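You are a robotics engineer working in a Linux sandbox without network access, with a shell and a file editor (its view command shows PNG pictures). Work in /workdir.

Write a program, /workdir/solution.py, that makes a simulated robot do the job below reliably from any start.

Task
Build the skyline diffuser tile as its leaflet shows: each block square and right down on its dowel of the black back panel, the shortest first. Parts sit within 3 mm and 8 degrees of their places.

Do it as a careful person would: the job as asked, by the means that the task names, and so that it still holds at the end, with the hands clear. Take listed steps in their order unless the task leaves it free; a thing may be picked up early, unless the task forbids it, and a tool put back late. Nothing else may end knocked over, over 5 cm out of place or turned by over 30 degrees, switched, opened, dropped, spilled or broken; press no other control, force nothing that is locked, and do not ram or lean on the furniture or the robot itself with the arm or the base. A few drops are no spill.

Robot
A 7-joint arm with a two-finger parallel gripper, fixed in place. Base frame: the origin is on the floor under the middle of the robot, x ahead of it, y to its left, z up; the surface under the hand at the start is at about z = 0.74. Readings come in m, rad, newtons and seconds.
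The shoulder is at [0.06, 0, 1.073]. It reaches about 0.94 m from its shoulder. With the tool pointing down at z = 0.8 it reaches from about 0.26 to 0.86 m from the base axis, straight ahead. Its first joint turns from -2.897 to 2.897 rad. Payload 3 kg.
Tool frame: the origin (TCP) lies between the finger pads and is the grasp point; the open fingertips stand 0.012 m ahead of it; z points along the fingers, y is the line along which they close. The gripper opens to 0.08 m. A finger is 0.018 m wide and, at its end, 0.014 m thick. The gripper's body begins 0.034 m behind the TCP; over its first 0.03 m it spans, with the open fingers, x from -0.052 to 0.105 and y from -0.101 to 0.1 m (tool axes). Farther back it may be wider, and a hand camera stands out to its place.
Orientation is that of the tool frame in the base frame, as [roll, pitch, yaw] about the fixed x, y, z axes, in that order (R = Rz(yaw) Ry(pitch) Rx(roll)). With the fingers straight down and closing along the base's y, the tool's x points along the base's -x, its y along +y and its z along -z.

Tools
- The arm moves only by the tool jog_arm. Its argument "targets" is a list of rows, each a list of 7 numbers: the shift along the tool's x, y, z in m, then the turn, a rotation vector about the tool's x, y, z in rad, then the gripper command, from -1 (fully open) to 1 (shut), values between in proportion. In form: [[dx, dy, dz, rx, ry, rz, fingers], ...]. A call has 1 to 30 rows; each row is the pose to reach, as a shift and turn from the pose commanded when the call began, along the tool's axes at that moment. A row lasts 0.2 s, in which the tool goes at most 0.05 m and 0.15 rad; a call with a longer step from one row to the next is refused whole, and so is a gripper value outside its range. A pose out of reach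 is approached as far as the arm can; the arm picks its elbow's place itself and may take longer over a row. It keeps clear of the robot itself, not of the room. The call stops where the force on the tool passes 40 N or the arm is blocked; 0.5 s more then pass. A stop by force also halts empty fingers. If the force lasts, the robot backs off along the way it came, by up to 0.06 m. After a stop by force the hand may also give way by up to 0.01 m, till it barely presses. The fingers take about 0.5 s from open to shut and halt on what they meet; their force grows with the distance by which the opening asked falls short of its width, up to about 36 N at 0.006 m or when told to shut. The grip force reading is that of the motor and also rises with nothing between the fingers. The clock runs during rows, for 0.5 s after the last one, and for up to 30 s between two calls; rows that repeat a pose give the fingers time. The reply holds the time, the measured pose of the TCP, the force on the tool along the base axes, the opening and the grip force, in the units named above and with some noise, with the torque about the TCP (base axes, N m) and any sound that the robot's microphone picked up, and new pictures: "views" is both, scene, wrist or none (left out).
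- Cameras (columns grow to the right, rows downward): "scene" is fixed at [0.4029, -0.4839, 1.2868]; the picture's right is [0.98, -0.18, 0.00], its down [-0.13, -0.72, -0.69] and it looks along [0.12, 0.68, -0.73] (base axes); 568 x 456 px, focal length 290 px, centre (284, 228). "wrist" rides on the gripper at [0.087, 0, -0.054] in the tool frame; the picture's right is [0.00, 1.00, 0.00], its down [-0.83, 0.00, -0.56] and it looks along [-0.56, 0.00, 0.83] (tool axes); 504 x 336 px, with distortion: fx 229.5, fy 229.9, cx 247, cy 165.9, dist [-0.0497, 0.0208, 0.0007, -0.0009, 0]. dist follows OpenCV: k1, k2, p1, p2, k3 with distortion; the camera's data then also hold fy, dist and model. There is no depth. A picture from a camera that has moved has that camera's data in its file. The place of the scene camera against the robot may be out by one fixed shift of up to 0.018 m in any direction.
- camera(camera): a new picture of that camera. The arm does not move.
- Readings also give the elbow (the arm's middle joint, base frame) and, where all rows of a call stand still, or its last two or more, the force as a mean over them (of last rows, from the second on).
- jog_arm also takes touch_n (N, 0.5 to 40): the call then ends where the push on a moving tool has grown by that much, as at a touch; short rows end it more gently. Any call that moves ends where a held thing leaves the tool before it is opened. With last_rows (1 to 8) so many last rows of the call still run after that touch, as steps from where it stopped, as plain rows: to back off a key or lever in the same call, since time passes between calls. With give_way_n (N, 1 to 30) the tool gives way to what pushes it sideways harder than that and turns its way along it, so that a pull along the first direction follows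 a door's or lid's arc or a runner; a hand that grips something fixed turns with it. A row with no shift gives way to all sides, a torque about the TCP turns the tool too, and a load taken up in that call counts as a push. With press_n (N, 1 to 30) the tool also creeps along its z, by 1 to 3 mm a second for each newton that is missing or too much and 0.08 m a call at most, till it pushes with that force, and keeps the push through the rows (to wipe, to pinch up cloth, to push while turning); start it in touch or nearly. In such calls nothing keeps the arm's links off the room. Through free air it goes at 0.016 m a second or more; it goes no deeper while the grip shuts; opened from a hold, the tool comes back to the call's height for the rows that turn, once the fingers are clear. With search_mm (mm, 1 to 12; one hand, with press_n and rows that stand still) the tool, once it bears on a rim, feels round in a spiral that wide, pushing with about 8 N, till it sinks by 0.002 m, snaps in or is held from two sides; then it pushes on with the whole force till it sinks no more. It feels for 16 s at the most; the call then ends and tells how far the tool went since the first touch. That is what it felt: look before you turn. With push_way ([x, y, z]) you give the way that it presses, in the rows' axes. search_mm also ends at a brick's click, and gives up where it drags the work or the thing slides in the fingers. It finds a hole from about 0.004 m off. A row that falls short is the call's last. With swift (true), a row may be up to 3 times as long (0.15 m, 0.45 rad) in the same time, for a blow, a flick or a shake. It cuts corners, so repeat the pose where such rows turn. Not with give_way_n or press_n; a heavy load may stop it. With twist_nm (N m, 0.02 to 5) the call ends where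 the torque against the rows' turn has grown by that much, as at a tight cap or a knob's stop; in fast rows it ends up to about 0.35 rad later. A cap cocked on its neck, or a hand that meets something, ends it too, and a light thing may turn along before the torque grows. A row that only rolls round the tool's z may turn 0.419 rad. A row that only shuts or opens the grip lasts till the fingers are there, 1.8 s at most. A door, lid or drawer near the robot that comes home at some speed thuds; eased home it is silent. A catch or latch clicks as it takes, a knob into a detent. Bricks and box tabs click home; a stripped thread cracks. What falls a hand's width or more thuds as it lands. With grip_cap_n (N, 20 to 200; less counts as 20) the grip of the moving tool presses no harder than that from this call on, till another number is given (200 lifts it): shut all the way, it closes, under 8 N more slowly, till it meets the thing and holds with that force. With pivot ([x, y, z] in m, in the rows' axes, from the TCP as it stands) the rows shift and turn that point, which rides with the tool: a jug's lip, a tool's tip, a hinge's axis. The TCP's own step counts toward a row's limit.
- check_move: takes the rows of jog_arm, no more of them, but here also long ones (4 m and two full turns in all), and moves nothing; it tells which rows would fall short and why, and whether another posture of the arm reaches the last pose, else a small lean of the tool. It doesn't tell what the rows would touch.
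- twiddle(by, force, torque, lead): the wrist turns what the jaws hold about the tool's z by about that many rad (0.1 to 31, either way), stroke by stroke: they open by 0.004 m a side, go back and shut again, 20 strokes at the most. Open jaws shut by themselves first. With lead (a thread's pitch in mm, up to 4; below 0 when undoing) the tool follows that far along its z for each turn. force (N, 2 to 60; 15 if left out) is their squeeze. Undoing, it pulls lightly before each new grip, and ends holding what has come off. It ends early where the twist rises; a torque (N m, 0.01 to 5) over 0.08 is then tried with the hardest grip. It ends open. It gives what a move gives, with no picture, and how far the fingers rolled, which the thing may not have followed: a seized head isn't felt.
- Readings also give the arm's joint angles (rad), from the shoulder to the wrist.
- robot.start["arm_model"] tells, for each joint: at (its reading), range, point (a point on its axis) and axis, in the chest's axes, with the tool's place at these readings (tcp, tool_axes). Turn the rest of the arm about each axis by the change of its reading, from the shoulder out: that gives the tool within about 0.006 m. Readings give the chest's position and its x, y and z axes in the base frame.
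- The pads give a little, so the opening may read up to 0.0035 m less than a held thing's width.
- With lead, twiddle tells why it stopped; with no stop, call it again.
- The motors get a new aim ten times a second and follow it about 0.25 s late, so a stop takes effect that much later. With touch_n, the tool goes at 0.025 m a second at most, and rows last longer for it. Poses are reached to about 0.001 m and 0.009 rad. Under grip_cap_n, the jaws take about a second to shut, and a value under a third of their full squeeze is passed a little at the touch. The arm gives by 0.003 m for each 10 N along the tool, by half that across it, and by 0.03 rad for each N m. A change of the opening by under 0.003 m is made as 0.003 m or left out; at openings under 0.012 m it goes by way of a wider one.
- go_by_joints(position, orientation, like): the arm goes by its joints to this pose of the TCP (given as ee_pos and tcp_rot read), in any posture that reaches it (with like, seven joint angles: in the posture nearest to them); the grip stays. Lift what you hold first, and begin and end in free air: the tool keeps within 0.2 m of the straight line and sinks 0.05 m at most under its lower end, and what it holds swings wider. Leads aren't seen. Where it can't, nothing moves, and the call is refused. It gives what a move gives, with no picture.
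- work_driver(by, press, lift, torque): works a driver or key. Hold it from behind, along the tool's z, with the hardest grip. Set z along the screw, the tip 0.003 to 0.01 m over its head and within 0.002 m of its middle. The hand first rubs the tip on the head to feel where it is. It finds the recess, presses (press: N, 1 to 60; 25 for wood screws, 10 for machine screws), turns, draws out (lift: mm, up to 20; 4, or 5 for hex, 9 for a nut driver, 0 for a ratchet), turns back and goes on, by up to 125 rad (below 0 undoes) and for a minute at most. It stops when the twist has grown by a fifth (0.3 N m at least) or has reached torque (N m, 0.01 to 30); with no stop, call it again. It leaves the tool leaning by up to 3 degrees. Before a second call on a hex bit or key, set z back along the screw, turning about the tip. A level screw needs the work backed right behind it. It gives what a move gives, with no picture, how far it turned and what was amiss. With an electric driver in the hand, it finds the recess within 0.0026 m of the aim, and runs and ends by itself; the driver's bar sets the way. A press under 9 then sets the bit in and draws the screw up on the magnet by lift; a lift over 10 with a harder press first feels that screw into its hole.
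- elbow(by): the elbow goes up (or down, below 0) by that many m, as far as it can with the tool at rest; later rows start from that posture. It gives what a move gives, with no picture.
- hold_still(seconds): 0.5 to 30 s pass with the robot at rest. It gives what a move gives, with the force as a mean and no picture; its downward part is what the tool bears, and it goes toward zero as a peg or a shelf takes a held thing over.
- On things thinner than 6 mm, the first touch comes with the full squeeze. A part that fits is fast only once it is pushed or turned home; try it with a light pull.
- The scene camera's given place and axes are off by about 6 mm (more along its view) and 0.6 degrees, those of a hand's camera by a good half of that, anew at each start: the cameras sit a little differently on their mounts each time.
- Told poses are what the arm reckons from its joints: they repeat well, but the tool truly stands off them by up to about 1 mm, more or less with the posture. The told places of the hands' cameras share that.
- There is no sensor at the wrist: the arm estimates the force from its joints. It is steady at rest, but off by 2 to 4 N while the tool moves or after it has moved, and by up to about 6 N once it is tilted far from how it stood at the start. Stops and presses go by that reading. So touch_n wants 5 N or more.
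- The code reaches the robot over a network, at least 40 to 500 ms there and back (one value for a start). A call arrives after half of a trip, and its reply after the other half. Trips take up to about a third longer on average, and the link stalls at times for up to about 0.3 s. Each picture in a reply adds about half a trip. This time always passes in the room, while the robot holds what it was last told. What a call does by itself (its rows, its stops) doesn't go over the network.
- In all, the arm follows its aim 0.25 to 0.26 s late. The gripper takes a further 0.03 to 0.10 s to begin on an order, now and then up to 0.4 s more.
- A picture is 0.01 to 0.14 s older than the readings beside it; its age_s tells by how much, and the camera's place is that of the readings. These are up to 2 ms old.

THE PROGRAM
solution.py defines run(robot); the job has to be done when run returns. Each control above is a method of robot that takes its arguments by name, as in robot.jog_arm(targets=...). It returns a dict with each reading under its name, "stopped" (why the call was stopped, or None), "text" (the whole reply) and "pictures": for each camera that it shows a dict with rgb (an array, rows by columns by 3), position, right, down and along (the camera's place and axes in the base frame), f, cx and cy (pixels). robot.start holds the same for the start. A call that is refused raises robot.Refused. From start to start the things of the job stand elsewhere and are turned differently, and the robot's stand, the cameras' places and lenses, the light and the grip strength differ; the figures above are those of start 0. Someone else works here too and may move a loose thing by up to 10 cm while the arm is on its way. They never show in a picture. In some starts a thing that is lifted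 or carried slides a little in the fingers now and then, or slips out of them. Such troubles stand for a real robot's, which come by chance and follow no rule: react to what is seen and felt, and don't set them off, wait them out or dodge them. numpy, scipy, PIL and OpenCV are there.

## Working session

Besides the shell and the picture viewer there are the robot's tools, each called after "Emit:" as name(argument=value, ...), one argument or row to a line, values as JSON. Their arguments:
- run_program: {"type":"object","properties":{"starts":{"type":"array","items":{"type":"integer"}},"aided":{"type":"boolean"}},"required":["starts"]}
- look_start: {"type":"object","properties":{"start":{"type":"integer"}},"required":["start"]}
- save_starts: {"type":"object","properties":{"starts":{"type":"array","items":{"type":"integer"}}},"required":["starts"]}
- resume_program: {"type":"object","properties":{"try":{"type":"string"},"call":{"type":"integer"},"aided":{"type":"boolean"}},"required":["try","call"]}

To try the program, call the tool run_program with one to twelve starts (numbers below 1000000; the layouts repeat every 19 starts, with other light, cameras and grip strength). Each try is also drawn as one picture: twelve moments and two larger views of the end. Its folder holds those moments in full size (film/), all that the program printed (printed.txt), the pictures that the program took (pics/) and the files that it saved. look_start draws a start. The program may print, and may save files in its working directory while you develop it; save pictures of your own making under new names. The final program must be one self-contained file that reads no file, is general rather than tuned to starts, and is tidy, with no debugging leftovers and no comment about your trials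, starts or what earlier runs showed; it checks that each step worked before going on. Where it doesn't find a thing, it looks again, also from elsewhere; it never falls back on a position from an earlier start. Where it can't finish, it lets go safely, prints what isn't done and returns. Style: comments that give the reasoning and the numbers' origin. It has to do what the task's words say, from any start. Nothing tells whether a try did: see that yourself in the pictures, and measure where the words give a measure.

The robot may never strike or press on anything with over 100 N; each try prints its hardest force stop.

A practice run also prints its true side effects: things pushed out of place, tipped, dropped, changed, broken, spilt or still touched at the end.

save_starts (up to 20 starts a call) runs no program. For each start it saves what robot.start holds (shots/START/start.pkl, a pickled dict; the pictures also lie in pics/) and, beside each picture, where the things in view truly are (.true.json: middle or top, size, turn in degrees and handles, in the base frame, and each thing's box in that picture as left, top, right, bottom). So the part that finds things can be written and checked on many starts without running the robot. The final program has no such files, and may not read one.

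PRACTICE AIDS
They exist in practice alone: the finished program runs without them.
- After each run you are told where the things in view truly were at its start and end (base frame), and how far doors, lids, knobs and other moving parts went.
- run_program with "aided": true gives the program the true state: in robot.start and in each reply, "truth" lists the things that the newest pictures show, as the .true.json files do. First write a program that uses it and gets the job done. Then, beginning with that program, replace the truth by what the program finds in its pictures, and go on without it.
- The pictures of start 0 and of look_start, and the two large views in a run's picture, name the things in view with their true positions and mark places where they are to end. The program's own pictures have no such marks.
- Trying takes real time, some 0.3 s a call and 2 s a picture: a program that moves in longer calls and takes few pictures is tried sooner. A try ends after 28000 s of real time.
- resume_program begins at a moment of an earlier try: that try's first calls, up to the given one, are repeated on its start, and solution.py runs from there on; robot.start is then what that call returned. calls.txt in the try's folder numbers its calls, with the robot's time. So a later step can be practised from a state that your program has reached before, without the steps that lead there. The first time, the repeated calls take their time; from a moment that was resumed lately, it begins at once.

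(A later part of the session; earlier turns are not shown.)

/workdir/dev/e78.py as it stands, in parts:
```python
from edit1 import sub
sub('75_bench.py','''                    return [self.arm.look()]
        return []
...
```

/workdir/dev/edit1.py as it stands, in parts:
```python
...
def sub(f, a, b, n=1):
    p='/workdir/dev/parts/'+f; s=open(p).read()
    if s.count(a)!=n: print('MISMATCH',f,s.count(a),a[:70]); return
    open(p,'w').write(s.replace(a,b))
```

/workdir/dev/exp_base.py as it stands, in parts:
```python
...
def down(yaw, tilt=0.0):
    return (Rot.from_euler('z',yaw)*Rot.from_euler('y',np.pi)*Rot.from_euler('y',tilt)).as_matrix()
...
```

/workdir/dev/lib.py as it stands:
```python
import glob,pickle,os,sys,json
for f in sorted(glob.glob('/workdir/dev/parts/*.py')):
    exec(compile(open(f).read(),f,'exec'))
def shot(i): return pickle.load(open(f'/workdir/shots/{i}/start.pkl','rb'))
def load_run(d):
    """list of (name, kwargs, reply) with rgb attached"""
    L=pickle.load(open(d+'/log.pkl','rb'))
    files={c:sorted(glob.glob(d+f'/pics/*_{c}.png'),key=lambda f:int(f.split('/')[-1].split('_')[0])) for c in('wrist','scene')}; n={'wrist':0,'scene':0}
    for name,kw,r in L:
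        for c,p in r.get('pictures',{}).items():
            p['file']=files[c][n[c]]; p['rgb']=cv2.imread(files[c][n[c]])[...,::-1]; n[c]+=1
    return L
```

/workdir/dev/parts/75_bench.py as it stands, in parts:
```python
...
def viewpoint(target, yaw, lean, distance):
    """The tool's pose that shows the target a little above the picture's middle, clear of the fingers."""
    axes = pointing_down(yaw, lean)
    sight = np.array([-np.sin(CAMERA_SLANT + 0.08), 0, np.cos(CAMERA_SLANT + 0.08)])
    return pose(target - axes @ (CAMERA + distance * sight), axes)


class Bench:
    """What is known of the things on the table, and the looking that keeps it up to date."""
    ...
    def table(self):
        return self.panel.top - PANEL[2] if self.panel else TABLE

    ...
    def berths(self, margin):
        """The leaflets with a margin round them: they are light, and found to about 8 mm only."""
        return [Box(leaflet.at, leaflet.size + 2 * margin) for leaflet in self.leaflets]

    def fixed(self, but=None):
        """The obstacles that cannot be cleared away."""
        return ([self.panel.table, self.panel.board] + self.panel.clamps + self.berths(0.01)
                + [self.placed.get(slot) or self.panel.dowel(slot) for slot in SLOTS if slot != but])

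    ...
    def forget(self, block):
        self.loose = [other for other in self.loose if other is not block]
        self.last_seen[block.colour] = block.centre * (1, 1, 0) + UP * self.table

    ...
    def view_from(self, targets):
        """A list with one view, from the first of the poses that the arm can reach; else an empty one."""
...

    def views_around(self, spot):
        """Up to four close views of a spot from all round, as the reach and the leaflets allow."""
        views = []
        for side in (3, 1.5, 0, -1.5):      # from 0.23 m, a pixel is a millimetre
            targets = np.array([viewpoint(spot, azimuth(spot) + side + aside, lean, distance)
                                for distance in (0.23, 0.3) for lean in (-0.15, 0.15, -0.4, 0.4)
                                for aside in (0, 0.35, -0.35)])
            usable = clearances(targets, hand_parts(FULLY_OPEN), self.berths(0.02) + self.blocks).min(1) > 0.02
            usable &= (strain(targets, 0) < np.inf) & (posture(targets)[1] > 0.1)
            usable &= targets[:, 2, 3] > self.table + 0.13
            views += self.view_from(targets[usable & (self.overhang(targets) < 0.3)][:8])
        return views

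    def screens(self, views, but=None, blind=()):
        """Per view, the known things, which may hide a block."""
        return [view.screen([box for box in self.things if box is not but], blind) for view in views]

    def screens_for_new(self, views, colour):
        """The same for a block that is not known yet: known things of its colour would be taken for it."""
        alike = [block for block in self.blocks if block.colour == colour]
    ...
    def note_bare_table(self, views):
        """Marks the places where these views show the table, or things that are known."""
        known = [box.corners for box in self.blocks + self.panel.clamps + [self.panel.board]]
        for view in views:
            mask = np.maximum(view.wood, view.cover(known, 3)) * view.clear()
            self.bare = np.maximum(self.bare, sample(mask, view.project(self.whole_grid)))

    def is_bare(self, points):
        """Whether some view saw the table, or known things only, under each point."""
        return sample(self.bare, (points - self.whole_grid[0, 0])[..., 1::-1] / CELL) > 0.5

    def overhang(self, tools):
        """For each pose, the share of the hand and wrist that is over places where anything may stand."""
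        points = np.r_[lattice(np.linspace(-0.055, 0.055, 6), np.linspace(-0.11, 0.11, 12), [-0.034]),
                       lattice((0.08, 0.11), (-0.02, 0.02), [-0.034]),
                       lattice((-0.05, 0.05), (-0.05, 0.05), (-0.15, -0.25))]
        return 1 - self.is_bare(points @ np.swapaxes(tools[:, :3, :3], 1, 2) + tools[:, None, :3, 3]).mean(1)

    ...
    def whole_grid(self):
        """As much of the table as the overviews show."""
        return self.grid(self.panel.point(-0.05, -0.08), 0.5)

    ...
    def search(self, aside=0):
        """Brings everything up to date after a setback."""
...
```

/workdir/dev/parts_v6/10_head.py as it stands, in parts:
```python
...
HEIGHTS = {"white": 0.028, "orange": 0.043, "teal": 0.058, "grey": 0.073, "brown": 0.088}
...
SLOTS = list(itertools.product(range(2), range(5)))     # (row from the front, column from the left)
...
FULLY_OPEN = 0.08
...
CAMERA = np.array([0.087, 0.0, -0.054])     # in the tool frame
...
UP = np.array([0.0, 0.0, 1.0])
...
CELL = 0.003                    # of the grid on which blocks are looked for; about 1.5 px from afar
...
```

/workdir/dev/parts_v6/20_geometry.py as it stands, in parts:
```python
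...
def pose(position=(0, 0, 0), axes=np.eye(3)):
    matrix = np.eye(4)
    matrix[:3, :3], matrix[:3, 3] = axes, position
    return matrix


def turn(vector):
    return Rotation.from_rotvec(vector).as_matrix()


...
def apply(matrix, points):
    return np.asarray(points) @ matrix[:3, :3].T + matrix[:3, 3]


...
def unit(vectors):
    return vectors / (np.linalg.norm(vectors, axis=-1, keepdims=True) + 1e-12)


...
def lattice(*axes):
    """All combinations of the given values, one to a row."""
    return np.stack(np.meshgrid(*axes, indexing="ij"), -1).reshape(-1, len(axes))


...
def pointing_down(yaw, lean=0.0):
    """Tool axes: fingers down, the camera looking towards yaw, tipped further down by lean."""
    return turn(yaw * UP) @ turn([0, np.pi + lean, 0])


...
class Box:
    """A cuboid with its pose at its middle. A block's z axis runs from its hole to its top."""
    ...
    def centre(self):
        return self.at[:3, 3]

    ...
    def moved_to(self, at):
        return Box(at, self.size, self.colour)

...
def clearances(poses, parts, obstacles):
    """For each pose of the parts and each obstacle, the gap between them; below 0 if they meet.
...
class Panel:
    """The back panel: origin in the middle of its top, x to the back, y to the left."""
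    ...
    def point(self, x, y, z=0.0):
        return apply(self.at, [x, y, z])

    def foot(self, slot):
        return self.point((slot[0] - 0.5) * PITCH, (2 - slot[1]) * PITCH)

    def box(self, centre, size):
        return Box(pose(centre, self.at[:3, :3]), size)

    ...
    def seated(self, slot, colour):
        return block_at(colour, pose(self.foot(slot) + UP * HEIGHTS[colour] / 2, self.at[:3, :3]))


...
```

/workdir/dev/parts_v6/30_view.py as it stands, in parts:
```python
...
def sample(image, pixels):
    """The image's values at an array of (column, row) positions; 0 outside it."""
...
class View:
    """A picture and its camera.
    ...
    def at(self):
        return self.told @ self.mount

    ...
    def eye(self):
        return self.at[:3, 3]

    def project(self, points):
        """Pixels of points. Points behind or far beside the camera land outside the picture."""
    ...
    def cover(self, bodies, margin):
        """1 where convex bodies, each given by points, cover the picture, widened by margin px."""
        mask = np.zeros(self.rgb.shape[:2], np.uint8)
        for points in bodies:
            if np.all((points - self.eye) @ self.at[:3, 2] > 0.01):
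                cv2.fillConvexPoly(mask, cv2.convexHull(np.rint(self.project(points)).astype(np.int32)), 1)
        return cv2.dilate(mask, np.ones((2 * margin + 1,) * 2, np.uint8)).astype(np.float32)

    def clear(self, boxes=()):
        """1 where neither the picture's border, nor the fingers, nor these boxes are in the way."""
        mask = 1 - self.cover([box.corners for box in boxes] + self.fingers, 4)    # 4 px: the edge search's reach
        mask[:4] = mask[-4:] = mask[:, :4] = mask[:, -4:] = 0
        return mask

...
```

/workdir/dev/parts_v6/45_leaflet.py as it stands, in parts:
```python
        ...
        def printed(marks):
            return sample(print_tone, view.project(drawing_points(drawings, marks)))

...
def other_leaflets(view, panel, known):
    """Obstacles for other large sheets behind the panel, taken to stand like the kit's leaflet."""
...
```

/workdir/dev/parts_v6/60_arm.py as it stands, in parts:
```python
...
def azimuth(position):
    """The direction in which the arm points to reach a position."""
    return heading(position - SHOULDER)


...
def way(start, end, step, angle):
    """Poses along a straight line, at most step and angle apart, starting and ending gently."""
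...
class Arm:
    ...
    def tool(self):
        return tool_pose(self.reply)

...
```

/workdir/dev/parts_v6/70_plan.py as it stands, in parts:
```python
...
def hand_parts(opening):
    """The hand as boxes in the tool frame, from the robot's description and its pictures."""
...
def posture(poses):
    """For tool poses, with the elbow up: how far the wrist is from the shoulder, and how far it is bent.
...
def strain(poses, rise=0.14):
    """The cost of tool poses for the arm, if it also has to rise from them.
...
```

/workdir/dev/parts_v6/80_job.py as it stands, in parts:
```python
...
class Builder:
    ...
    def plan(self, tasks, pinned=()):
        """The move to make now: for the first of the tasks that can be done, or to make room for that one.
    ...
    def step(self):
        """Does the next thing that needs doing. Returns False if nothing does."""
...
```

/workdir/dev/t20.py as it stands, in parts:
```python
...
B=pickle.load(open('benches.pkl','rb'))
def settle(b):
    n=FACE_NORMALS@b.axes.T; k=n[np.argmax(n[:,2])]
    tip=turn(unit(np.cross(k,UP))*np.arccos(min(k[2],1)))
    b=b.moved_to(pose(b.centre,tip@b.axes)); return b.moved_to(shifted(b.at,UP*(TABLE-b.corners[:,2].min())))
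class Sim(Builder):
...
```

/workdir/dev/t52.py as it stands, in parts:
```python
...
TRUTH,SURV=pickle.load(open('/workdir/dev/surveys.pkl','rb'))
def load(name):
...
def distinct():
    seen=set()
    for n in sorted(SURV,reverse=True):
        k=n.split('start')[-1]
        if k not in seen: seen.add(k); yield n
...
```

```bash
cd /workdir/dev; cat parts/30_view.py | sed -n 1,208p; cat t52.py | head -40
```

```text
# ------------------------------------------------------------------------------ pictures

def tool_pose(reply):
    return pose(reply["ee_pos"], Rotation.from_euler("xyz", reply["tcp_rot"]).as_matrix())


def sample(image, pixels):
    """The image's values at an array of (column, row) positions; 0 outside it."""
    flat = np.clip(pixels, -9, 9999).reshape(-1, 2).astype(np.float32)
    count = len(flat)
    # remap wants its positions laid out as a picture, with sides of under 32767.
    sheet = np.pad(flat, ((0, 256 - count % 256), (0, 0))).reshape(-1, 256, 2)
    values = cv2.remap(image, sheet, None, cv2.INTER_LINEAR)
    return values.reshape(-1, *image.shape[2:])[:count].reshape(pixels.shape[:-1] + image.shape[2:])


def tones(rgb, reference):
    """Brightness and hue relative to a reference colour; the offset tames the grain in shadows."""
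    red, green, blue = np.moveaxis(np.log((rgb + 4) / (reference + 4)), -1, 0)
    return np.stack([(red + green + blue) / 3, red - green, blue - green], -1).astype(np.float32)


def likeness(tone, colour, upward):
    """1 for the very colour, a half at two spreads from it, then falling fast.

    upward: 1 for a face that looks up, which is about 0.1 darker than in full light; 0 for a side, with 0.7.
    """
    lit, shaded, spread = np.array(TONES[colour], np.float32)
    shade = lit[0] - tone[..., 0]
    misfit = tone - lit - shade[..., None] * (shaded - lit)
    misfit[..., 0] = shade - 0.7 + 0.6 * upward
    return 1 / (1 + (np.sum((misfit / spread) ** 2, -1) / 4) ** 2)


def table_colour(rgb):
    """The colour of the table, in a picture that shows much of it, whatever the colour of the light."""
    pixels = cv2.GaussianBlur(rgb, (0, 0), 0.9).reshape(-1, 3) + 1
    redness, yellow = np.log(pixels[:, 0] / pixels[:, 1]), np.maximum(pixels[:, 1] - pixels[:, 2], 0)
    # Light wood is the largest yellow area. In redness it varies by 0.04; paper lies 0.13 below it.
    counts, edges = np.histogram(redness, np.arange(-1, 1, 0.01), weights=yellow ** 2)
    yellow *= abs(redness - edges[np.argmax(gaussian_filter1d(counts, 4))]) < 0.08
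    return np.median(pixels[yellow >= 0.4 * np.percentile(yellow, 97.5)], axis=0)       # without dark woods


class View:
    """A picture and its camera.

    mount: the hand camera's correction, in its own axes. reference: the table's colour, once that is known.
    """

    def __init__(self, reply, camera="wrist", mount=np.eye(4), reference=None):
        picture = reply["pictures"][camera]
        self.rgb = picture["rgb"].astype(np.float32)
        self.reference = table_colour(self.rgb) if reference is None else reference
        self.focal = np.array([picture["f"], picture.get("fy", picture["f"])])
        self.middle = np.array([picture["cx"], picture["cy"]])
        self.lens = picture.get("dist", np.zeros(5))
        axes = np.array([picture["right"], picture["down"], picture["along"]]).T
        self.told = pose(picture["position"], Rotation.from_matrix(axes).as_matrix())
        self.mount = mount
        self.tool = tool_pose(reply)
        self.fingers = [apply(self.tool, finger_points(reply["width"], side))
                        for side in (-1, 1) if camera == "wrist"]

    @property
    def at(self):
        return self.told @ self.mount

    @property
    def eye(self):
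        return self.at[:3, 3]

    def project(self, points):
        """Pixels of points. Points behind or far beside the camera land outside the picture."""
        local = (points - self.eye) @ self.at[:3, :3]
        flat = local[..., :2] / np.maximum(local[..., 2:], 1e-4)
        # The lens formula folds back far outside the picture, whose corners lie at about 1.4.
        flat = flat * np.minimum(1, 3 / (np.linalg.norm(flat, axis=-1, keepdims=True) + 1e-9))
        x, y = flat[..., 0], flat[..., 1]
        k1, k2, p1, p2, k3 = self.lens
        r2 = x * x + y * y
        gain = 1 + r2 * (k1 + r2 * (k2 + r2 * k3))
        bent = [x * gain + 2 * p1 * x * y + p2 * (r2 + 2 * x * x),
                y * gain + p1 * (r2 + 2 * y * y) + 2 * p2 * x * y]
        return np.stack(bent, -1) * self.focal + self.middle

    def rays(self, pixels):
        """The directions in which these pixels look."""
        flat = cv2.undistortPoints(((pixels - self.middle) / self.focal)[:, None], np.eye(3), np.array(self.lens))
        return unit(np.c_[flat[:, 0], np.ones(len(flat))]) @ self.at[:3, :3].T

    def on_level(self, pixels, height):
        """The points at the given height that are seen at these pixels."""
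        rays = self.rays(pixels)
        return self.eye + rays * (height - self.eye[2]) / np.minimum(rays[:, 2:], -1e-3)

    def cover(self, bodies, margin):
        """1 where convex bodies, each given by points, cover the picture, widened by margin px."""
        mask = np.zeros(self.rgb.shape[:2], np.uint8)
        for points in bodies:
            if np.all((points - self.eye) @ self.at[:3, 2] > 0.01):
                cv2.fillConvexPoly(mask, cv2.convexHull(np.rint(self.project(points)).astype(np.int32)), 1)
        return cv2.dilate(mask, np.ones((2 * margin + 1,) * 2, np.uint8)).astype(np.float32)

    def clear(self, boxes=()):
        """1 where neither the picture's border, nor the fingers, nor these boxes are in the way."""
        mask = 1 - self.cover([box.corners for box in boxes] + self.fingers, 4)    # 4 px: the edge search's reach
        mask[:4] = mask[-4:] = mask[:, :4] = mask[:, -4:] = 0
        return mask

    def screen(self, boxes=(), blind=()):
        """How far each pixel sees before it meets one of the boxes; 0 where it is not clear of the blind ones."""
        depth = np.full(self.rgb.shape[:2], 9, np.float32)
        for box in boxes:
            pixels = cv2.findNonZero(self.cover([box.corners], 0))
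            if pixels is not None:
                columns, rows = pixels.reshape(-1, 2).T
                eye, rays = (self.eye - box.centre) @ box.axes, self.rays(np.c_[columns, rows]) @ box.axes + 1e-12
                # A ray enters a box when it has passed the nearer face of all three pairs.
                entry = ((-np.sign(rays) * box.size / 2 - eye) / rays).max(1)
                depth[rows, columns] = np.minimum(depth[rows, columns], entry)
        # What rests on a box is not hidden by it. What lies well behind one is, for 4 px round it too;
        # over those 4 px a face seen at a slant of 60 degrees comes 4.5 % nearer.
        return np.minimum(depth + 0.002, 1.045 * cv2.erode(depth, np.ones((9, 9)))) * self.clear(blind)

    def sees(self, screen, points):
        """Whether the points lie in the picture and in front of the screen."""
        return np.linalg.norm(points - self.eye, axis=-1) < sample(screen, self.project(points))

    @cached_property
    def tone(self):
        """The picture's colours relative to the table's."""
        return tones(cv2.GaussianBlur(self.rgb, (0, 0), 0.9), self.reference)

    @cached_property
    def wood(self):
        """1 on the bare table, lit or shaded. The limits lie half way to paper and to brown."""
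        light, red, blue = np.moveaxis(self.tone, -1, 0)
        gloss = np.maximum(light, -0.4)     # the wood's sheen is grey, and fades in the shade
        return ((light > -1.2) & (abs(red + 0.16 * gloss + 0.04) < 0.15) & (abs(blue - 0.17 * gloss + 0.06) < 0.18)
                ).astype(np.float32)

    @cached_property
    def slopes(self):
        """The structure tensor (xx, xy, yy) of the colours: edge strength for any direction."""
        # On a logarithmic scale an edge is as strong in shade as in light.
        smooth = cv2.GaussianBlur(np.log(self.rgb + 20), (0, 0), 0.9)
        dx, dy = (cv2.Sobel(smooth, -1, *order, scale=1 / 8) for order in ((1, 0), (0, 1)))
        return np.stack([(dx * dx).mean(-1), (dx * dy).mean(-1), (dy * dy).mean(-1)], -1)

    def normals(self, points, tangents):
        """Pixels of points on edges, and the direction across each edge in the picture."""
        pixels = self.project(points)
        along = unit(self.project(points + 1e-4 * tangents) - pixels)
        return pixels, along[..., ::-1] * (1, -1)

    def find_edges(self, points, tangents, reach, rise=None):
        """Looks up to reach px across each expected edge for the real one.

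        rise, if given, holds per point a direction in space and the colour that grows that way.
        Returns the offsets in px, the edges' strengths, and how far, in px per m, each point's
        image moves across its edge when the point moves.
        """
        pixels, across = self.normals(points, tangents)
        lever = np.stack([np.sum((self.project(points + 1e-4 * axis) - pixels) * across, -1) / 1e-4
                          for axis in np.eye(3)], -1)
        if rise is not None:
            flip = np.sign(np.sum(lever * rise[0], -1, keepdims=True))
            across, lever = across * flip, lever * flip
        # Profiles in quarter pixels, 2 px longer at both ends for the filter, and 5 px wide.
        steps = np.arange(-reach - 2, reach + 2.1, 0.25)
        line = pixels[:, None] + steps[:, None] * across[:, None]
        along = across[:, None, ::-1] * (1, -1)
        profile = np.mean([sample(self.rgb, line + k * along) for k in range(-2, 3)], axis=0)
        slope = 4 * gaussian_filter1d(profile, 3, axis=1, order=1)
        # The edge is placed on the plain values, where blur is even-handed, and rated as contrast.
        slope = np.linalg.norm(slope, axis=-1) / np.sqrt(3) if rise is None else np.sum(slope * rise[1][:, None], -1)
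        # The strongest edge wins, the nearer of two alike; a parabola through its peak places it.
        rows = np.arange(len(points))
        peak = 8 + np.argmax(slope[:, 8:-8] * (1 - 0.3 * (steps[8:-8] / reach) ** 2), axis=1)
        for _ in range(2):
            peak += np.argmax([slope[rows, peak + k] for k in (-1, 0, 1)], axis=0) - 1
        before, at, after = (slope[rows, peak + k] for k in (-1, 0, 1))
        offset = steps[peak] + 0.25 * np.clip((before - after) / (2 * (before - 2 * at + after) - 1e-9), -1, 1)
        strength = at / (profile[rows, peak].mean(-1) + 20) * ((at >= before) & (at >= after))
        return offset, strength, lever


def robust_step(rows, offsets, weights, scale, pull, leeway):
    """The change of some parameters that best explains the edges' offsets.

    rows: px per unit of each parameter. Offsets beyond scale px count less and less (Cauchy).
    pull: the change that leads back to what was believed before; leeway: how sure that was.
    """
    rows = rows * leeway
    step = np.zeros(len(leeway))
    for _ in range(8):
        weight = weights / (1 + ((offsets - rows @ step) / scale) ** 2) / scale ** 2
        step = np.linalg.solve(rows.T * weight @ rows + np.eye(len(leeway)),
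                               rows.T * weight @ offsets + pull / leeway)
    return step * leeway


def rigid_rows(points, lever, origin):
    """How the edges move in the picture when their body shifts, or turns about origin."""
    return np.c_[lever, np.cross(points - origin, lever)]


from lib import *
TRUTH,SURV=pickle.load(open('/workdir/dev/surveys.pkl','rb'))
def load(name):
    s=SURV[name]; b=Bench(type('A',(),{})()); b.panel=Panel(s['panel']); b.plan=s['plan']; b.leaflets=[Box(s['leaflet'],LEAFLET)]
    V=[]
    for d in s['views']:
        v=View.__new__(View); v.__dict__.update(d); v.rgb=v.rgb.astype(np.float32); V.append(v); v.reference=table_colour(V[0].rgb)
    T=[]
    for t in TRUTH[s['lay']]:
        if 'diffuser block' in t['name']:
            bl=block_at(t['name'].split()[0],pose(t['centre'],turn(np.radians(t['yaw'])*UP)))
            if all(np.linalg.norm(bl.centre-o.centre)>.02 for o in T): T.append(bl)
    return b,V,T
def distinct():
    seen=set()
    for n in sorted(SURV,reverse=True):
        k=n.split('start')[-1]
        if k not in seen: seen.add(k); yield n
if __name__=='__main__':
    rows=[]
    for n in distinct():
        b,V,T=load(n)
        for v in V:
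            for bl in T:
                sc=v.screen([o for o in T if o is not bl]+b.leaflets)
                sq=facing((v.eye-bl.centre)@bl.axes,bl.size)
                for f,N in enumerate(FACE_NORMALS):
                    if sq[f]>.35:
                        p=apply(bl.at,N*bl.size/2)[None]
                        if v.sees(sc,p)[0]: rows.append((list(HEIGHTS).index(bl.colour),f==2,int(n.split('start')[-1]),*sample(v.tone,v.project(p))[0]))
    np.save('tones.npy',np.array(rows))
    import matplotlib; matplotlib.use('Agg'); import matplotlib.pyplot as P
    R=np.array(rows); f,ax=P.subplots(2,2,figsize=(14,11)); cols=['y','orange','teal','grey','brown']
    for k,c in enumerate(HEIGHTS):
        for top,m in((1,'.'),(0,'+')):
            r=R[(R[:,0]==k)&(R[:,1]==top)]
            for j in(0,1):
                ax[0,j].plot(r[:,3],r[:,4+j],m,color=cols[k],ms=3)
                if c in('white','grey','brown'): ax[1,j].plot(r[:,3],r[:,4+j],m,color=cols[k],ms=3)
        t=np.array(TONES[c])
```

```bash
cd /workdir/dev; export OMP_NUM_THREADS=1 OPENBLAS_NUM_THREADS=1; cat > t72.py <<'E'
# the bare map after the survey and at the end of a logged run (mount left out: a few mm only)
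from lib import *
import re
def wide_views(d):
    L=load_run(d); txt=open(d+'/printed.txt').read()
    m=re.search(r'panel \[(.*)\] (\S+)',txt); panel=Panel(pose(np.array(m[1].split(),float),turn(float(m[2])*UP)))
    last=None; V=[]; ref=None
    for i,(n,kw,r) in enumerate(L):
        if n=='camera':
            v=View({**last,**r},reference=ref); v.i=i
            if ref is None: ref=v.reference
            V.append(v)
        elif n!='check_move' and 'ee_pos' in r: last=r
    return panel,V
if __name__=='__main__':
    out=[]
    for d in sys.argv[1:]:
        panel,V=wide_views(d)
        b=Bench(None); b.panel=panel
        b.note_bare_table(V[:4]); a=b.bare.copy()
        W=[v for v in V[8:] if v.tool[2,3]>1.09]
        b.note_bare_table(W) if W else 0
        img=(np.dstack([a,b.bare,b.bare])*255).astype(np.uint8)[::-1,::-1].copy()
        g=b.whole_grid[0,0]
        for x in np.arange(0,1.1,.1):
            for y in np.arange(-.7,.8,.1):
                p=((np.array([x,y])-g[:2])/CELL); cv2.circle(img,(int(img.shape[1]-p[1]),int(img.shape[0]-p[0])),1 if abs(y)>.01 else 2,(0,0,255),-1)
        out.append(img); print(d,len(W))
    cv2.imwrite('/tmp/o.png',cv2.resize(np.hstack(out),None,fx=1.2,fy=1.2))
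E
python3 t72.py ../runs/025_start2007 ../runs/025_start3006 ../runs/025_start3007
```

```text
../runs/025_start2007 40
../runs/025_start3006 10
../runs/025_start3007 6
```

View /tmp/o.png

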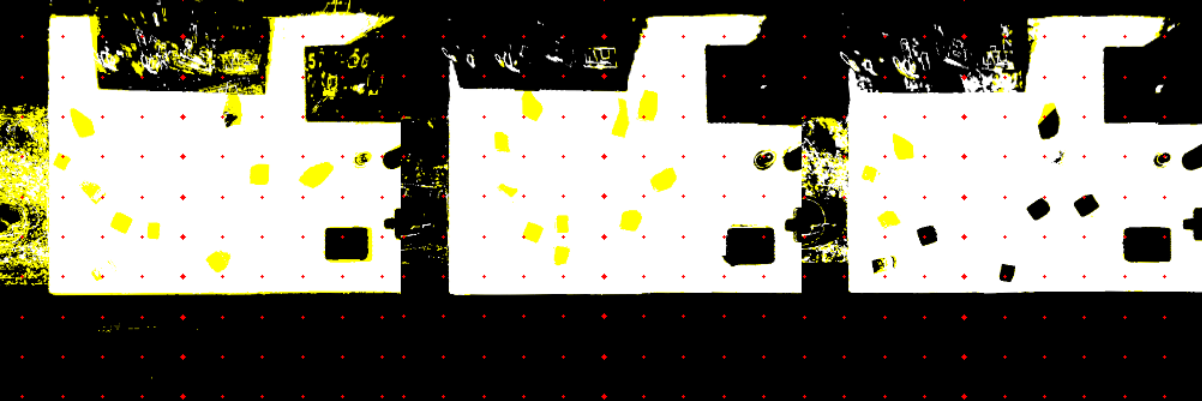

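```bash
cd /workdir/dev; export OMP_NUM_THREADS=1 OPENBLAS_NUM_THREADS=1; cat > t73.py <<'E'
from t72 import *
def bare(b,views,k):
    known=[box.corners for box in b.blocks+b.panel.clamps+[b.panel.board]]; out=0
    for view in views:
        mask=np.maximum(view.wood,view.cover(known,3))
        if k: mask=cv2.morphologyEx(mask,cv2.MORPH_OPEN,np.ones((k,k)))
        out=np.maximum(out,sample(mask*view.clear(),view.project(b.whole_grid)))
    return out
rows=[]
for d in sys.argv[1:]:
    panel,V=wide_views(d); b=Bench(None); b.panel=panel
    W=[v for v in V[8:] if v.tool[2,3]>1.09]; row=[]
    for k in (7,11,15,21):
        a=bare(b,V[:4],k); e=np.maximum(a,bare(b,W,k))
        row.append((np.dstack([a,e,e])*255).astype(np.uint8)[::-1,::-1])
    rows.append(np.hstack(row))
cv2.imwrite('/tmp/o.png',np.vstack(rows))
E
python3 t73.py ../runs/025_start2007 ../runs/025_start3007 ../runs/025_start3000
```

```text
(no output)
```

View /tmp/o.png

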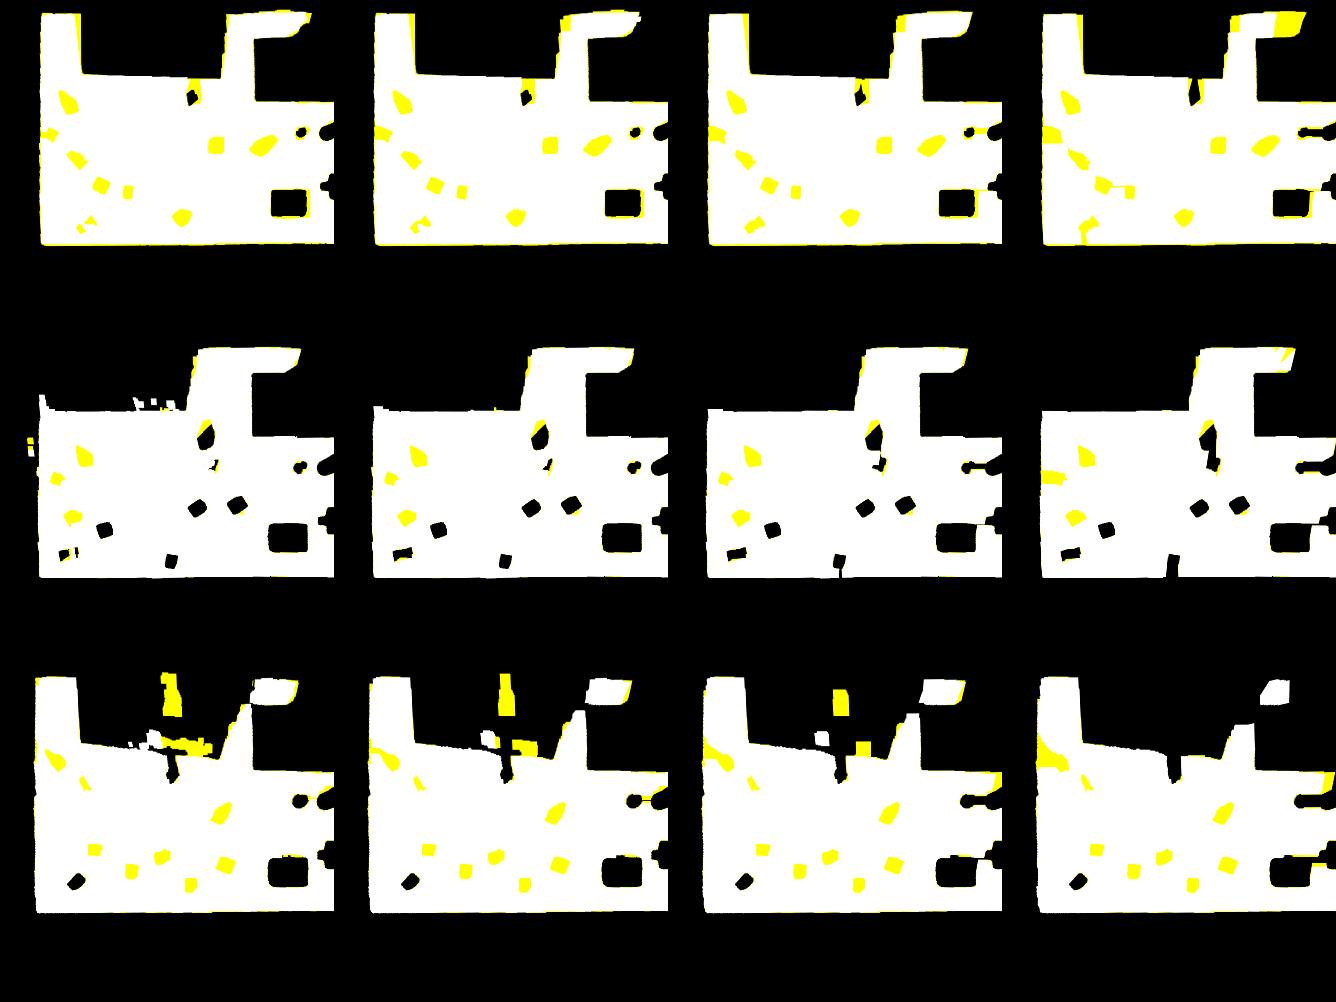

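```bash
cd /workdir/dev; export OMP_NUM_THREADS=1 OPENBLAS_NUM_THREADS=1; cat edit1.py; cat > e80.py <<'E'
from edit1 import sub
sub('75_bench.py','''            mask = np.maximum(view.wood, view.cover(known, 3)) * view.clear()
            self.bare = np.maximum(self.bare, sample(mask, view.project(self.whole_grid)))
''','''            mask = np.maximum(view.wood, view.cover(known, 3))
            # A rug or a print may have specks of the wood's colour, but hardly any that are 9 px wide.
            mask = cv2.morphologyEx(mask, cv2.MORPH_OPEN, np.ones((9, 9))) * view.clear()
            self.bare = np.maximum(self.bare, sample(mask, view.project(self.whole_grid)))
''')
E
python3 e80.py; cat > t74.py <<'E'
# close views near the table's edges: how many sides are usable, and how near they come to the plant
from t52 import *
from scipy.ndimage import distance_transform_edt
res={}
lays=set()
for n in distinct():
    if SURV[n]['lay'] in lays: continue
    lays.add(SURV[n]['lay'])
    b,V,T=load(n); b.loose=T; b.note_bare_table(V)
    plant=Box(b.panel.at@pose((-0.1,0.455,0.05)),(0.168,0.168,0.5))
    out=distance_transform_edt(b.bare<.5).astype(np.float32)*CELL
    pts=np.r_[lattice((-0.055,0.055),(-0.11,0,0.11),[-0.034]),lattice([0.11],[0],[-0.034]),lattice((-0.05,0.05),(-0.05,0.05),(-0.15,-0.25))]
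    for x,y in lattice((-0.24,-0.16,-0.08,0,0.08,0.16),(0.29,0.25,0.15,-0.2,-0.35,-0.42)):
        spot=b.panel.point(x,y,0.01); cnt={}
        for side in (3,1.5,0,-1.5):
            targets=np.array([viewpoint(spot,azimuth(spot)+side+aside,lean,distance) for distance in (0.23,0.3) for lean in (-0.15,0.15,-0.4,0.4) for aside in (0,0.35,-0.35)])
            usable=clearances(targets,hand_parts(FULLY_OPEN),b.berths(0.02)+b.blocks).min(1)>0.02
            usable&=(strain(targets,0)<np.inf)&(posture(targets)[1]>0.1)&(targets[:,2,3]>b.table+0.13)
            oh=b.overhang(targets); gap=clearances(targets,hand_parts(FULLY_OPEN),[plant])[:,0]
            P=pts@np.swapaxes(targets[:,:3,:3],1,2)+targets[:,None,:3,3]
            far=sample(out,np.clip((P-b.whole_grid[0,0])[...,1::-1]/CELL,0,len(out)-1)).max(1)
            for key,ok in dict(s30=oh<.3,s20=oh<.2,s15=oh<.15,s10=oh<.1,d06=far<.06,d05=far<.05,d04=far<.04).items():
                k=np.flatnonzero(usable&ok)
                c=cnt.setdefault(key,[0,1]); 
                if len(k): c[0]+=1; c[1]=min(c[1],gap[k[0]])
        for key,c in cnt.items(): res.setdefault(key,[]).append((x,y,*c))
for key,r in res.items():
    r=np.array(r); print(key,'sides',np.bincount(r[:,2].astype(int),minlength=5),'plant gap min %.3f'%r[:,3].min(),'n<0.01',(r[:,3]<.01).sum(),'| <2 sides by y',[(y,int(((r[:,1]==y)&(r[:,2]<2)).sum())) for y in (0.29,0.25,0.15,-0.2,-0.35,-0.42)])
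E
python3 t74.py
```

```text
import sys
def sub(f, a, b, n=1):
    p='/workdir/dev/parts/'+f; s=open(p).read()
    if s.count(a)!=n: print('MISMATCH',f,s.count(a),a[:70]); return
    open(p,'w').write(s.replace(a,b))
s30 sides [  0  58  73  74 479] plant gap min -0.021 n<0.01 63 | <2 sides by y [(0.29, 25), (0.25, 20), (0.15, 1), (-0.2, 0), (-0.35, 1), (-0.42, 11)]
s20 sides [  0  84 145  57 398] plant gap min -0.008 n<0.01 2 | <2 sides by y [(0.29, 27), (0.25, 24), (0.15, 1), (-0.2, 0), (-0.35, 10), (-0.42, 22)]
s15 sides [  0 112 145  96 331] plant gap min 0.007 n<0.01 1 | <2 sides by y [(0.29, 32), (0.25, 27), (0.15, 1), (-0.2, 2), (-0.35, 17), (-0.42, 33)]
s10 sides [  0 160 144  87 293] plant gap min 0.013 n<0.01 0 | <2 sides by y [(0.29, 41), (0.25, 29), (0.15, 1), (-0.2, 16), (-0.35, 27), (-0.42, 46)]
d06 sides [  0  48 101  57 478] plant gap min -0.051 n<0.01 20 | <2 sides by y [(0.29, 25), (0.25, 20), (0.15, 1), (-0.2, 0), (-0.35, 1), (-0.42, 1)]
d05 sides [  0  58 137  94 395] plant gap min -0.061 n<0.01 13 | <2 sides by y [(0.29, 28), (0.25, 25), (0.15, 1), (-0.2, 2), (-0.35, 1), (-0.42, 1)]
d04 sides [  0  72 180  87 345] plant gap min -0.022 n<0.01 6 | <2 sides by y [(0.29, 28), (0.25, 28), (0.15, 1), (-0.2, 13), (-0.35, 1), (-0.42, 1)]
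```

```bash
cd /workdir/dev; export OMP_NUM_THREADS=1 OPENBLAS_NUM_THREADS=1; cat > e81.py <<'E'
from edit1 import sub
s=open('parts/75_bench.py').read()
a=s.index('    def views_around'); b=s.index('    def screens(self')
sub('75_bench.py',s[a:b],'''    def views_around(self, spot):
        """Up to four close views of a spot: from all round, or as near to that as there is room and reach."""
        # From 0.23 m, a pixel is a millimetre; each choice further down these lists is a little worse.
        choices = lattice(np.arange(-5, 10) * 0.375, (-0.15, 0.15, -0.4, 0.4), (0.23, 0.3))
        worse = lattice(np.zeros(15), (0, 0.4, 0.5, 0.6), (0, 0.7)).sum(1)
        targets = np.array([viewpoint(spot, azimuth(spot) + side, *rest) for side, *rest in choices])
        usable = clearances(targets, hand_parts(FULLY_OPEN), self.berths(0.02) + self.blocks).min(1) > 0.02
        usable &= (strain(targets, 0) < np.inf) & (posture(targets)[1] > 0.1)
        usable &= (targets[:, 2, 3] > self.table + 0.13) & (self.overhang(targets) < 0.15)
        sights = unit(targets[:, :3, :3] @ CAMERA + targets[:, :3, 3] - spot)
        views = []
        for side in (3, 1.5, 0, -1.5):
            order = np.argsort(2 * abs(choices[:, 0] - side) + worse)
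            views += self.view_from(targets[order[usable[order]]][:8])
            for view in views:      # another within 25 degrees would show little that is new
                usable &= sights @ unit(view.eye - spot) < 0.9
        return views

''')
E
python3 e81.py; cat > t75.py <<'E'
# simulated close views: number of views, spread of their directions, nearest approach to the plant on the way
from t52 import *
class A:
    def can_reach(s,*t): return True
    def go(s,*targets):
        s.path+= [at for a,e in zip((s.aim,)+targets,targets) for at in way(a,e,0.045,0.14)]; s.aim=targets[-1]
    def look(s): return type('V',(),dict(eye=apply(s.aim,CAMERA)))
R=[];lays=set()
for n in distinct():
    if SURV[n]['lay'] in lays: continue
    lays.add(SURV[n]['lay'])
    b,V,T=load(n); b.loose=T; b.note_bare_table(V); b.arm=A()
    plant=[Box(b.panel.at@pose((-0.1,0.455,0.05),turn(a*UP)),(0.16,0.066,0.5)) for a in np.arange(4)*np.pi/4]
    for x,y in lattice((-0.24,-0.16,-0.08,0,0.08,0.16),(0.29,0.25,0.15,-0.2,-0.35,-0.42)):
        spot=b.panel.point(x,y,0.01); b.arm.path=[]; b.arm.aim=pose(b.panel.point(-0.06,-0.18,0.38),pointing_down(b.panel.yaw,.33))
        vs=b.views_around(spot)
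        gap=clearances(np.array(b.arm.path),hand_parts(FULLY_OPEN),plant).min() if vs else 1
        S=np.array([unit(v.eye-spot) for v in vs]).reshape(-1,3)
        R.append((SURV[n]['lay'],x,y,len(vs),gap,np.degrees(np.arccos((S@S.T).min())) if len(vs)>1 else 0))
R=np.array(R); np.set_printoptions(suppress=True,precision=3,linewidth=200)
print('views',np.bincount(R[:,3].astype(int),minlength=5),'gap',np.sort(R[:,4])[:12])
print(R[np.argsort(R[:,4])[:5]])
for y in (0.29,0.25,0.15,-0.2,-0.35,-0.42): print(y,[ '%.1f/%d/%2.0f'%(R[m,3].mean(),(R[m,3]<2).sum(),R[m,5].mean()) for x in (-0.24,-0.16,-0.08,0,0.08,0.16) for m in [(R[:,1]==x)&(R[:,2]==y)]])
E
python3 t75.py; grep -n "def lattice" -A4 parts/20_geometry.py
```

```text
views [  0  46  83 124 431] gap [0.007 0.01  0.013 0.016 0.017 0.018 0.018 0.018 0.018 0.018 0.018 0.019]
[[10.    -0.16   0.29   3.     0.007 60.092]
 [14.    -0.16   0.29   3.     0.01  60.092]
 [10.    -0.24   0.29   2.     0.013 31.215]
 [14.     0.     0.29   3.     0.016 72.613]
 [10.     0.     0.29   3.     0.017 72.613]]
0.29 ['1.5/10/16', '2.6/0/49', '3.0/0/72', '3.0/0/70', '2.8/0/58', '2.1/5/31']
0.25 ['2.0/0/31', '4.0/0/66', '4.0/0/81', '4.0/0/79', '3.8/0/69', '2.8/2/43']
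0.15 ['4.0/0/62', '4.0/0/80', '4.0/0/94', '4.0/0/94', '4.0/0/93', '3.8/0/80']
-0.2 ['2.8/1/61', '4.0/0/92', '4.0/0/94', '4.0/0/94', '4.0/0/93', '3.9/0/85']
-0.35 ['1.3/14/17', '4.0/0/74', '4.0/0/94', '4.0/0/94', '4.0/0/88', '3.5/0/68']
-0.42 ['1.3/14/13', '2.6/0/62', '4.0/0/93', '4.0/0/80', '4.0/0/86', '2.8/0/56']
47:def lattice(*axes):
48-    """All combinations of the given values, one to a row."""
49-    return np.stack(np.meshgrid(*axes, indexing="ij"), -1).reshape(-1, len(axes))
50-
51-
```

```bash
cd /workdir/dev; export OMP_NUM_THREADS=1 OPENBLAS_NUM_THREADS=1; cat > e82.py <<'E'
from edit1 import sub
s=open('parts/75_bench.py').read()
a=s.index('    def views_around'); b=s.index('    def screens(self')
sub('75_bench.py',s[a:b],'''    def views_around(self, spot):
        """Up to four close views of a spot: from all round, or as near to that as there is room and reach."""
        # From 0.23 m, a pixel is a millimetre. Other leans, and a greater distance, are a little worse.
        choices = lattice(np.arange(-5, 10) * 0.375, (-0.15, 0.15, -0.4, 0.4), (0.23, 0.3))
        worse = lattice(np.zeros(15), (0, 0.4, 0.5, 0.6), (0, 0.7)).sum(1)
        targets = np.array([viewpoint(spot, azimuth(spot) + side, *rest) for side, *rest in choices])
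        usable = clearances(targets, hand_parts(FULLY_OPEN), self.berths(0.02) + self.blocks).min(1) > 0.02
        usable &= (strain(targets, 0) < np.inf) & (posture(targets)[1] > 0.1)
        usable &= targets[:, 2, 3] > self.table + 0.13
        # Tall things may stand beside the table. The hand reaches past its edge by about 0.04 m; by
        # twice that only if there is no other way to get two views.
        excess = np.maximum(self.overhang(targets) - 0.15, 0)
        sights = unit(targets[:, :3, :3] @ CAMERA + targets[:, :3, 3] - spot)
        views = []
        for side in (3, 1.5, 0, -1.5):
            usable &= excess <= 0.15 * (len(views) < 2)
            order = np.lexsort((2 * abs(choices[:, 0] - side) + worse, excess))
            views += self.view_from(targets[order[usable[order]]][:8])
            for view in views:      # another within 25 degrees would show little that is new
                usable &= sights @ unit(view.eye - spot) < 0.9
        return views

''')
E
python3 e82.py; sed -i 's/(0.29,0.25,0.15,-0.2,-0.35,-0.42)/(0.31,0.28,0.25,-0.2,-0.35,-0.42)/g' t75.py; python3 t75.py
```

```text
views [  0   6 177 179 322] gap [-0.006  0.006  0.012  0.016  0.017  0.018  0.018  0.018  0.018  0.018  0.018  0.018]
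[[10.     0.     0.28   4.    -0.006 72.613]
 [10.    -0.24   0.31   2.     0.006 37.292]
 [10.    -0.16   0.31   2.     0.012 31.215]
 [14.    -0.24   0.31   2.     0.016 37.292]
 [14.    -0.16   0.31   2.     0.017 31.215]]
0.31 ['1.9/2/32', '2.1/0/35', '3.0/0/67', '3.0/0/65', '2.6/0/49', '2.0/2/31']
0.28 ['2.0/0/33', '2.8/0/56', '3.0/0/73', '3.1/0/72', '2.8/0/60', '2.3/1/39']
0.25 ['2.0/0/31', '4.0/0/66', '4.0/0/81', '4.0/0/79', '3.8/0/69', '2.9/0/46']
-0.2 ['2.8/0/64', '4.0/0/92', '4.0/0/94', '4.0/0/94', '4.0/0/93', '3.9/0/85']
-0.35 ['2.0/0/61', '4.0/0/74', '4.0/0/94', '4.0/0/94', '4.0/0/88', '3.5/0/68']
-0.42 ['1.9/1/56', '2.6/0/62', '4.0/0/93', '4.0/0/80', '4.0/0/86', '2.8/0/56']
```

```bash
cd /workdir/dev; cat t20.py; cat t42.py
```

```text
# offline: can the planner resolve a fallen block anywhere?  (instant moves, reach by strain only)
from lib import *
import lib,time,copy
from t7 import prep
class Mock:
    def can_reach(self,*t): return True
if not os.path.exists('benches.pkl'):
    out={}
    for d in sorted(glob.glob('/workdir/runs/00[6789]_*')):
        views,panel,T=prep(d)
        b=Bench(Mock()); b.panel=Panel(shifted(panel.at,UP*(.752-panel.top))); b.plan,l=read_leaflet(views[3],b.panel); b.leaflets=[l]
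        lib.print=lambda *a: None
        b.loose=b.standing_blocks(views[:4]); b.leaflets+=other_leaflets(views[3],b.panel,b.loose+[l]); b.note_bare_table(views[:4])
        if len(b.loose)==10: out[int(d.split('start')[1])%19]=(b.panel.at,b.plan,[x.at for x in b.leaflets],[(x.colour,x.at) for x in b.loose],b.bare)
    pickle.dump(out,open('benches.pkl','wb'))
B=pickle.load(open('benches.pkl','rb'))
def settle(b):
    n=FACE_NORMALS@b.axes.T; k=n[np.argmax(n[:,2])]
    tip=turn(unit(np.cross(k,UP))*np.arccos(min(k[2],1)))
    b=b.moved_to(pose(b.centre,tip@b.axes)); return b.moved_to(shifted(b.at,UP*(TABLE-b.corners[:,2].min())))
class Sim(Builder):
    def __init__(s,data):
        s.arm=Mock(); b=s.bench=Bench(s.arm); s.failed=[]; s.dead_ends=[]; s.log=[]; s.repairs=dict.fromkeys(SLOTS,0)
        b.panel=Panel(data[0]); b.plan=data[1]; b.leaflets=[Box(a,LEAFLET) for a in data[2]]; b.loose=[block_at(*x) for x in data[3]]; b.bare=data[4]
    def take(s,m): s.bench.forget(m.block); s.bench.held=m.block; s.m=m
    def set_down(s,goal):
        b=settle(s.bench.held.moved_to(goal)); s.bench.loose.append(b); s.log.append(b.colour[0]+('S' if s.bench.stands(b) else 'L')+'%.0f'%s.m.cost)
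    def insert(s,slot,goal): s.log.append(s.bench.held.colour[0]+'I%.0f'%s.m.cost); s.bench.down.add(slot)
    def let_go(s): pass
    def check_placed(s,slot): pass
    def drag(s,m):
        s.dead_ends.append(m.block.centre); s.bench.forget(m.block); s.bench.loose.append(m.block.moved_to(m.goal)); s.log.append('D%.0f'%m.cost)
lib.print=lambda *a: None
if __name__=='__main__':
  rng=np.random.default_rng(int(sys.argv[1])); res=[]
  for trial in range(int(sys.argv[2])):
    lay=rng.choice(list(B)); s=Sim(B[lay]); b=s.bench
    order=sorted(SLOTS,key=lambda q:HEIGHTS[b.plan[q]]); n=rng.integers(10)
    for q in order[:n]:
        b.forget([x for x in b.loose if x.colour==b.plan[q]][rng.integers(2) if b.missing(b.plan[q])==0 and sum(x.colour==b.plan[q] for x in b.loose)==2 else 0]); b.placed[q]=b.panel.seated(q,b.plan[q]); b.down.add(q)
    blk=[x for x in b.loose if x.colour==b.plan[order[n]]][0]; K=int(sys.argv[3]) if len(sys.argv)>3 else 1
    for blk in [blk]+[b.loose[k] for k in rng.permutation(len(b.loose)) if b.loose[k] is not blk][:K-1]:
     b.forget(blk); first=f if blk.colour!=b.plan[order[n]] and K>1 and 'f' in dir() and any(x is f for x in b.loose) else None
     for _ in range(1000):
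        u=rng.random(); c=blk.centre*(1-u)+b.panel.foot(order[n])*u+rng.normal(0,.05,3)
        if first: c=first.centre+rng.normal(0,.08,3)
        tilt=rng.choice([np.pi/2,np.pi],p=[.75,.25] if blk.size[2]<.06 else [.95,.05])
        f=settle(blk.moved_to(pose(c,turn(UP*rng.uniform(0,6.3))@turn([0,tilt,0]))))
        if clearances(np.eye(4)[None],[f],b.fixed()[1:-10]+b.blocks).min()>-0.0 and b.is_bare(f.centre[None])[0]: break
     b.loose.append(f)
    t0=time.time(); ok=False
    for k in range(25):
        try: s.step()
        except StopIteration: pass
        except Setback as e: s.log.append(str(e)); break
        if len(b.placed)>n: ok=True; break
    res.append(ok)
    if not ok or len(s.log)>4+3*K: sys.stdout.write('%s lay %d n %d %s tilt %.0f at %s r %.2f axis %s: %s %.0fs\n'%('ok  ' if ok else 'FAIL',lay,n,f.colour,np.degrees(tilt),apply(np.linalg.inv(b.panel.at),f.centre).round(2)[:2],np.hypot(*(f.centre-SHOULDER)[:2]),(f.axes[:,2]@b.panel.at[:3,:3]).round(1)[:2],' '.join(s.log),time.time()-t0)); sys.stdout.flush()
  sys.stdout.write('%d of %d\n'%(sum(res),len(res)))
# plain plan on every layout, with the route heights
from t20 import *
for lay in sorted(B):
    s=Sim(B[lay]); b=s.bench; hs=[]
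    take0=s.take
    def take(m):
        r=b.route(*m.ends,m.block.moved_to(np.linalg.inv(m.grip))); hs.append(int(100*(r[0][2,3]-.74))); take0(m)
    s.take=take
    try:
        while s.step(): pass
    except Setback as e: s.log.append(str(e))
    sys.stdout.write('%d %s | %s\n'%(lay,' '.join(s.log),max(hs)))
```

```bash
cd /workdir/dev; export OMP_NUM_THREADS=1 OPENBLAS_NUM_THREADS=1; cat > t76.py <<'E'
# set-down places: moves needed, distance from the table's edges, carry length; benches rebuilt with the present bare map
import t52,pickle,os,sys
from lib import *
import lib
if not os.path.exists('benches2.pkl'):
    out={}
    for n in t52.distinct():
        lay=t52.SURV[n]['lay']
        if lay in out: continue
        b,V,T=t52.load(n)
        if len(T)!=10: continue
        b.loose=T; b.note_bare_table(V); b.leaflets+=next(filter(None,(other_leaflets(v,b.panel,T+b.leaflets) for v in reversed(V))),[])
        out[lay]=(b.panel.at,b.plan,[x.at for x in b.leaflets],[(x.colour,x.at) for x in T],b.bare)
    pickle.dump(out,open('benches.pkl','wb')); open('benches2.pkl','w')
import t20
from t20 import Sim,B,settle
E=[];N=[];ok=0
set0=Sim.set_down
def set_down(s,goal):
    p=apply(np.linalg.inv(s.bench.panel.at),goal[:3,3]); E.append((min(0.30-p[1],p[0]+0.26),np.linalg.norm((goal-s.m.block.at)[:2,3]))); set0(s,goal)
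Sim.set_down=set_down
rng=np.random.default_rng(5)
for trial in range(int(sys.argv[1])):
    lay=sorted(B)[trial%len(B)]; s=Sim(B[lay]); b=s.bench
    order=sorted(SLOTS,key=lambda q:HEIGHTS[b.plan[q]]); n=rng.integers(8)
    for q in order[:n]:
        b.forget([x for x in b.loose if x.colour==b.plan[q]][0]); b.placed[q]=b.panel.seated(q,b.plan[q]); b.down.add(q)
    blk=[x for x in b.loose if x.colour==b.plan[order[n]]][0]; b.forget(blk)
    for _ in range(1000):
        u=rng.random(); c=blk.centre*(1-u)+b.panel.foot(order[n])*u+rng.normal(0,.05,3)
        tilt=rng.choice([np.pi/2,np.pi],p=[.75,.25] if blk.size[2]<.06 else [.95,.05])
        f=settle(blk.moved_to(pose(c,turn(UP*rng.uniform(0,6.3))@turn([0,tilt,0]))))
        if clearances(np.eye(4)[None],[f],b.fixed()[1:-10]+b.blocks).min()>0 and b.is_bare(f.centre[None])[0]: break
    b.loose.append(f)
    try:
        for k in range(40):
            if not s.step(): ok+=1; break
    except Setback as e: pass
    N.append(len(s.log)-(10-n))
E=np.array(E)
sys.stdout.write('%d layouts, ok %d of %d, extra moves %.2f, edge distance pct %s, <0.13: %.2f, carry mean %.2f max %.2f\n'%(len(B),ok,len(N),np.mean(N),np.percentile(E[:,0],[0,10,25,50]).round(2),(E[:,0]<.13).mean(),E[:,1].mean(),E[:,1].max()))
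E
cp benches.pkl benches_old.pkl; time python3 t76.py 38
```

```text
19 layouts, ok 38 of 38, extra moves 2.16, edge distance pct [0.08 0.1  0.1  0.13], <0.13: 0.44, carry mean 0.23 max 0.72
real	2m19.297s
user	2m18.597s
sys	0m0.223s
```

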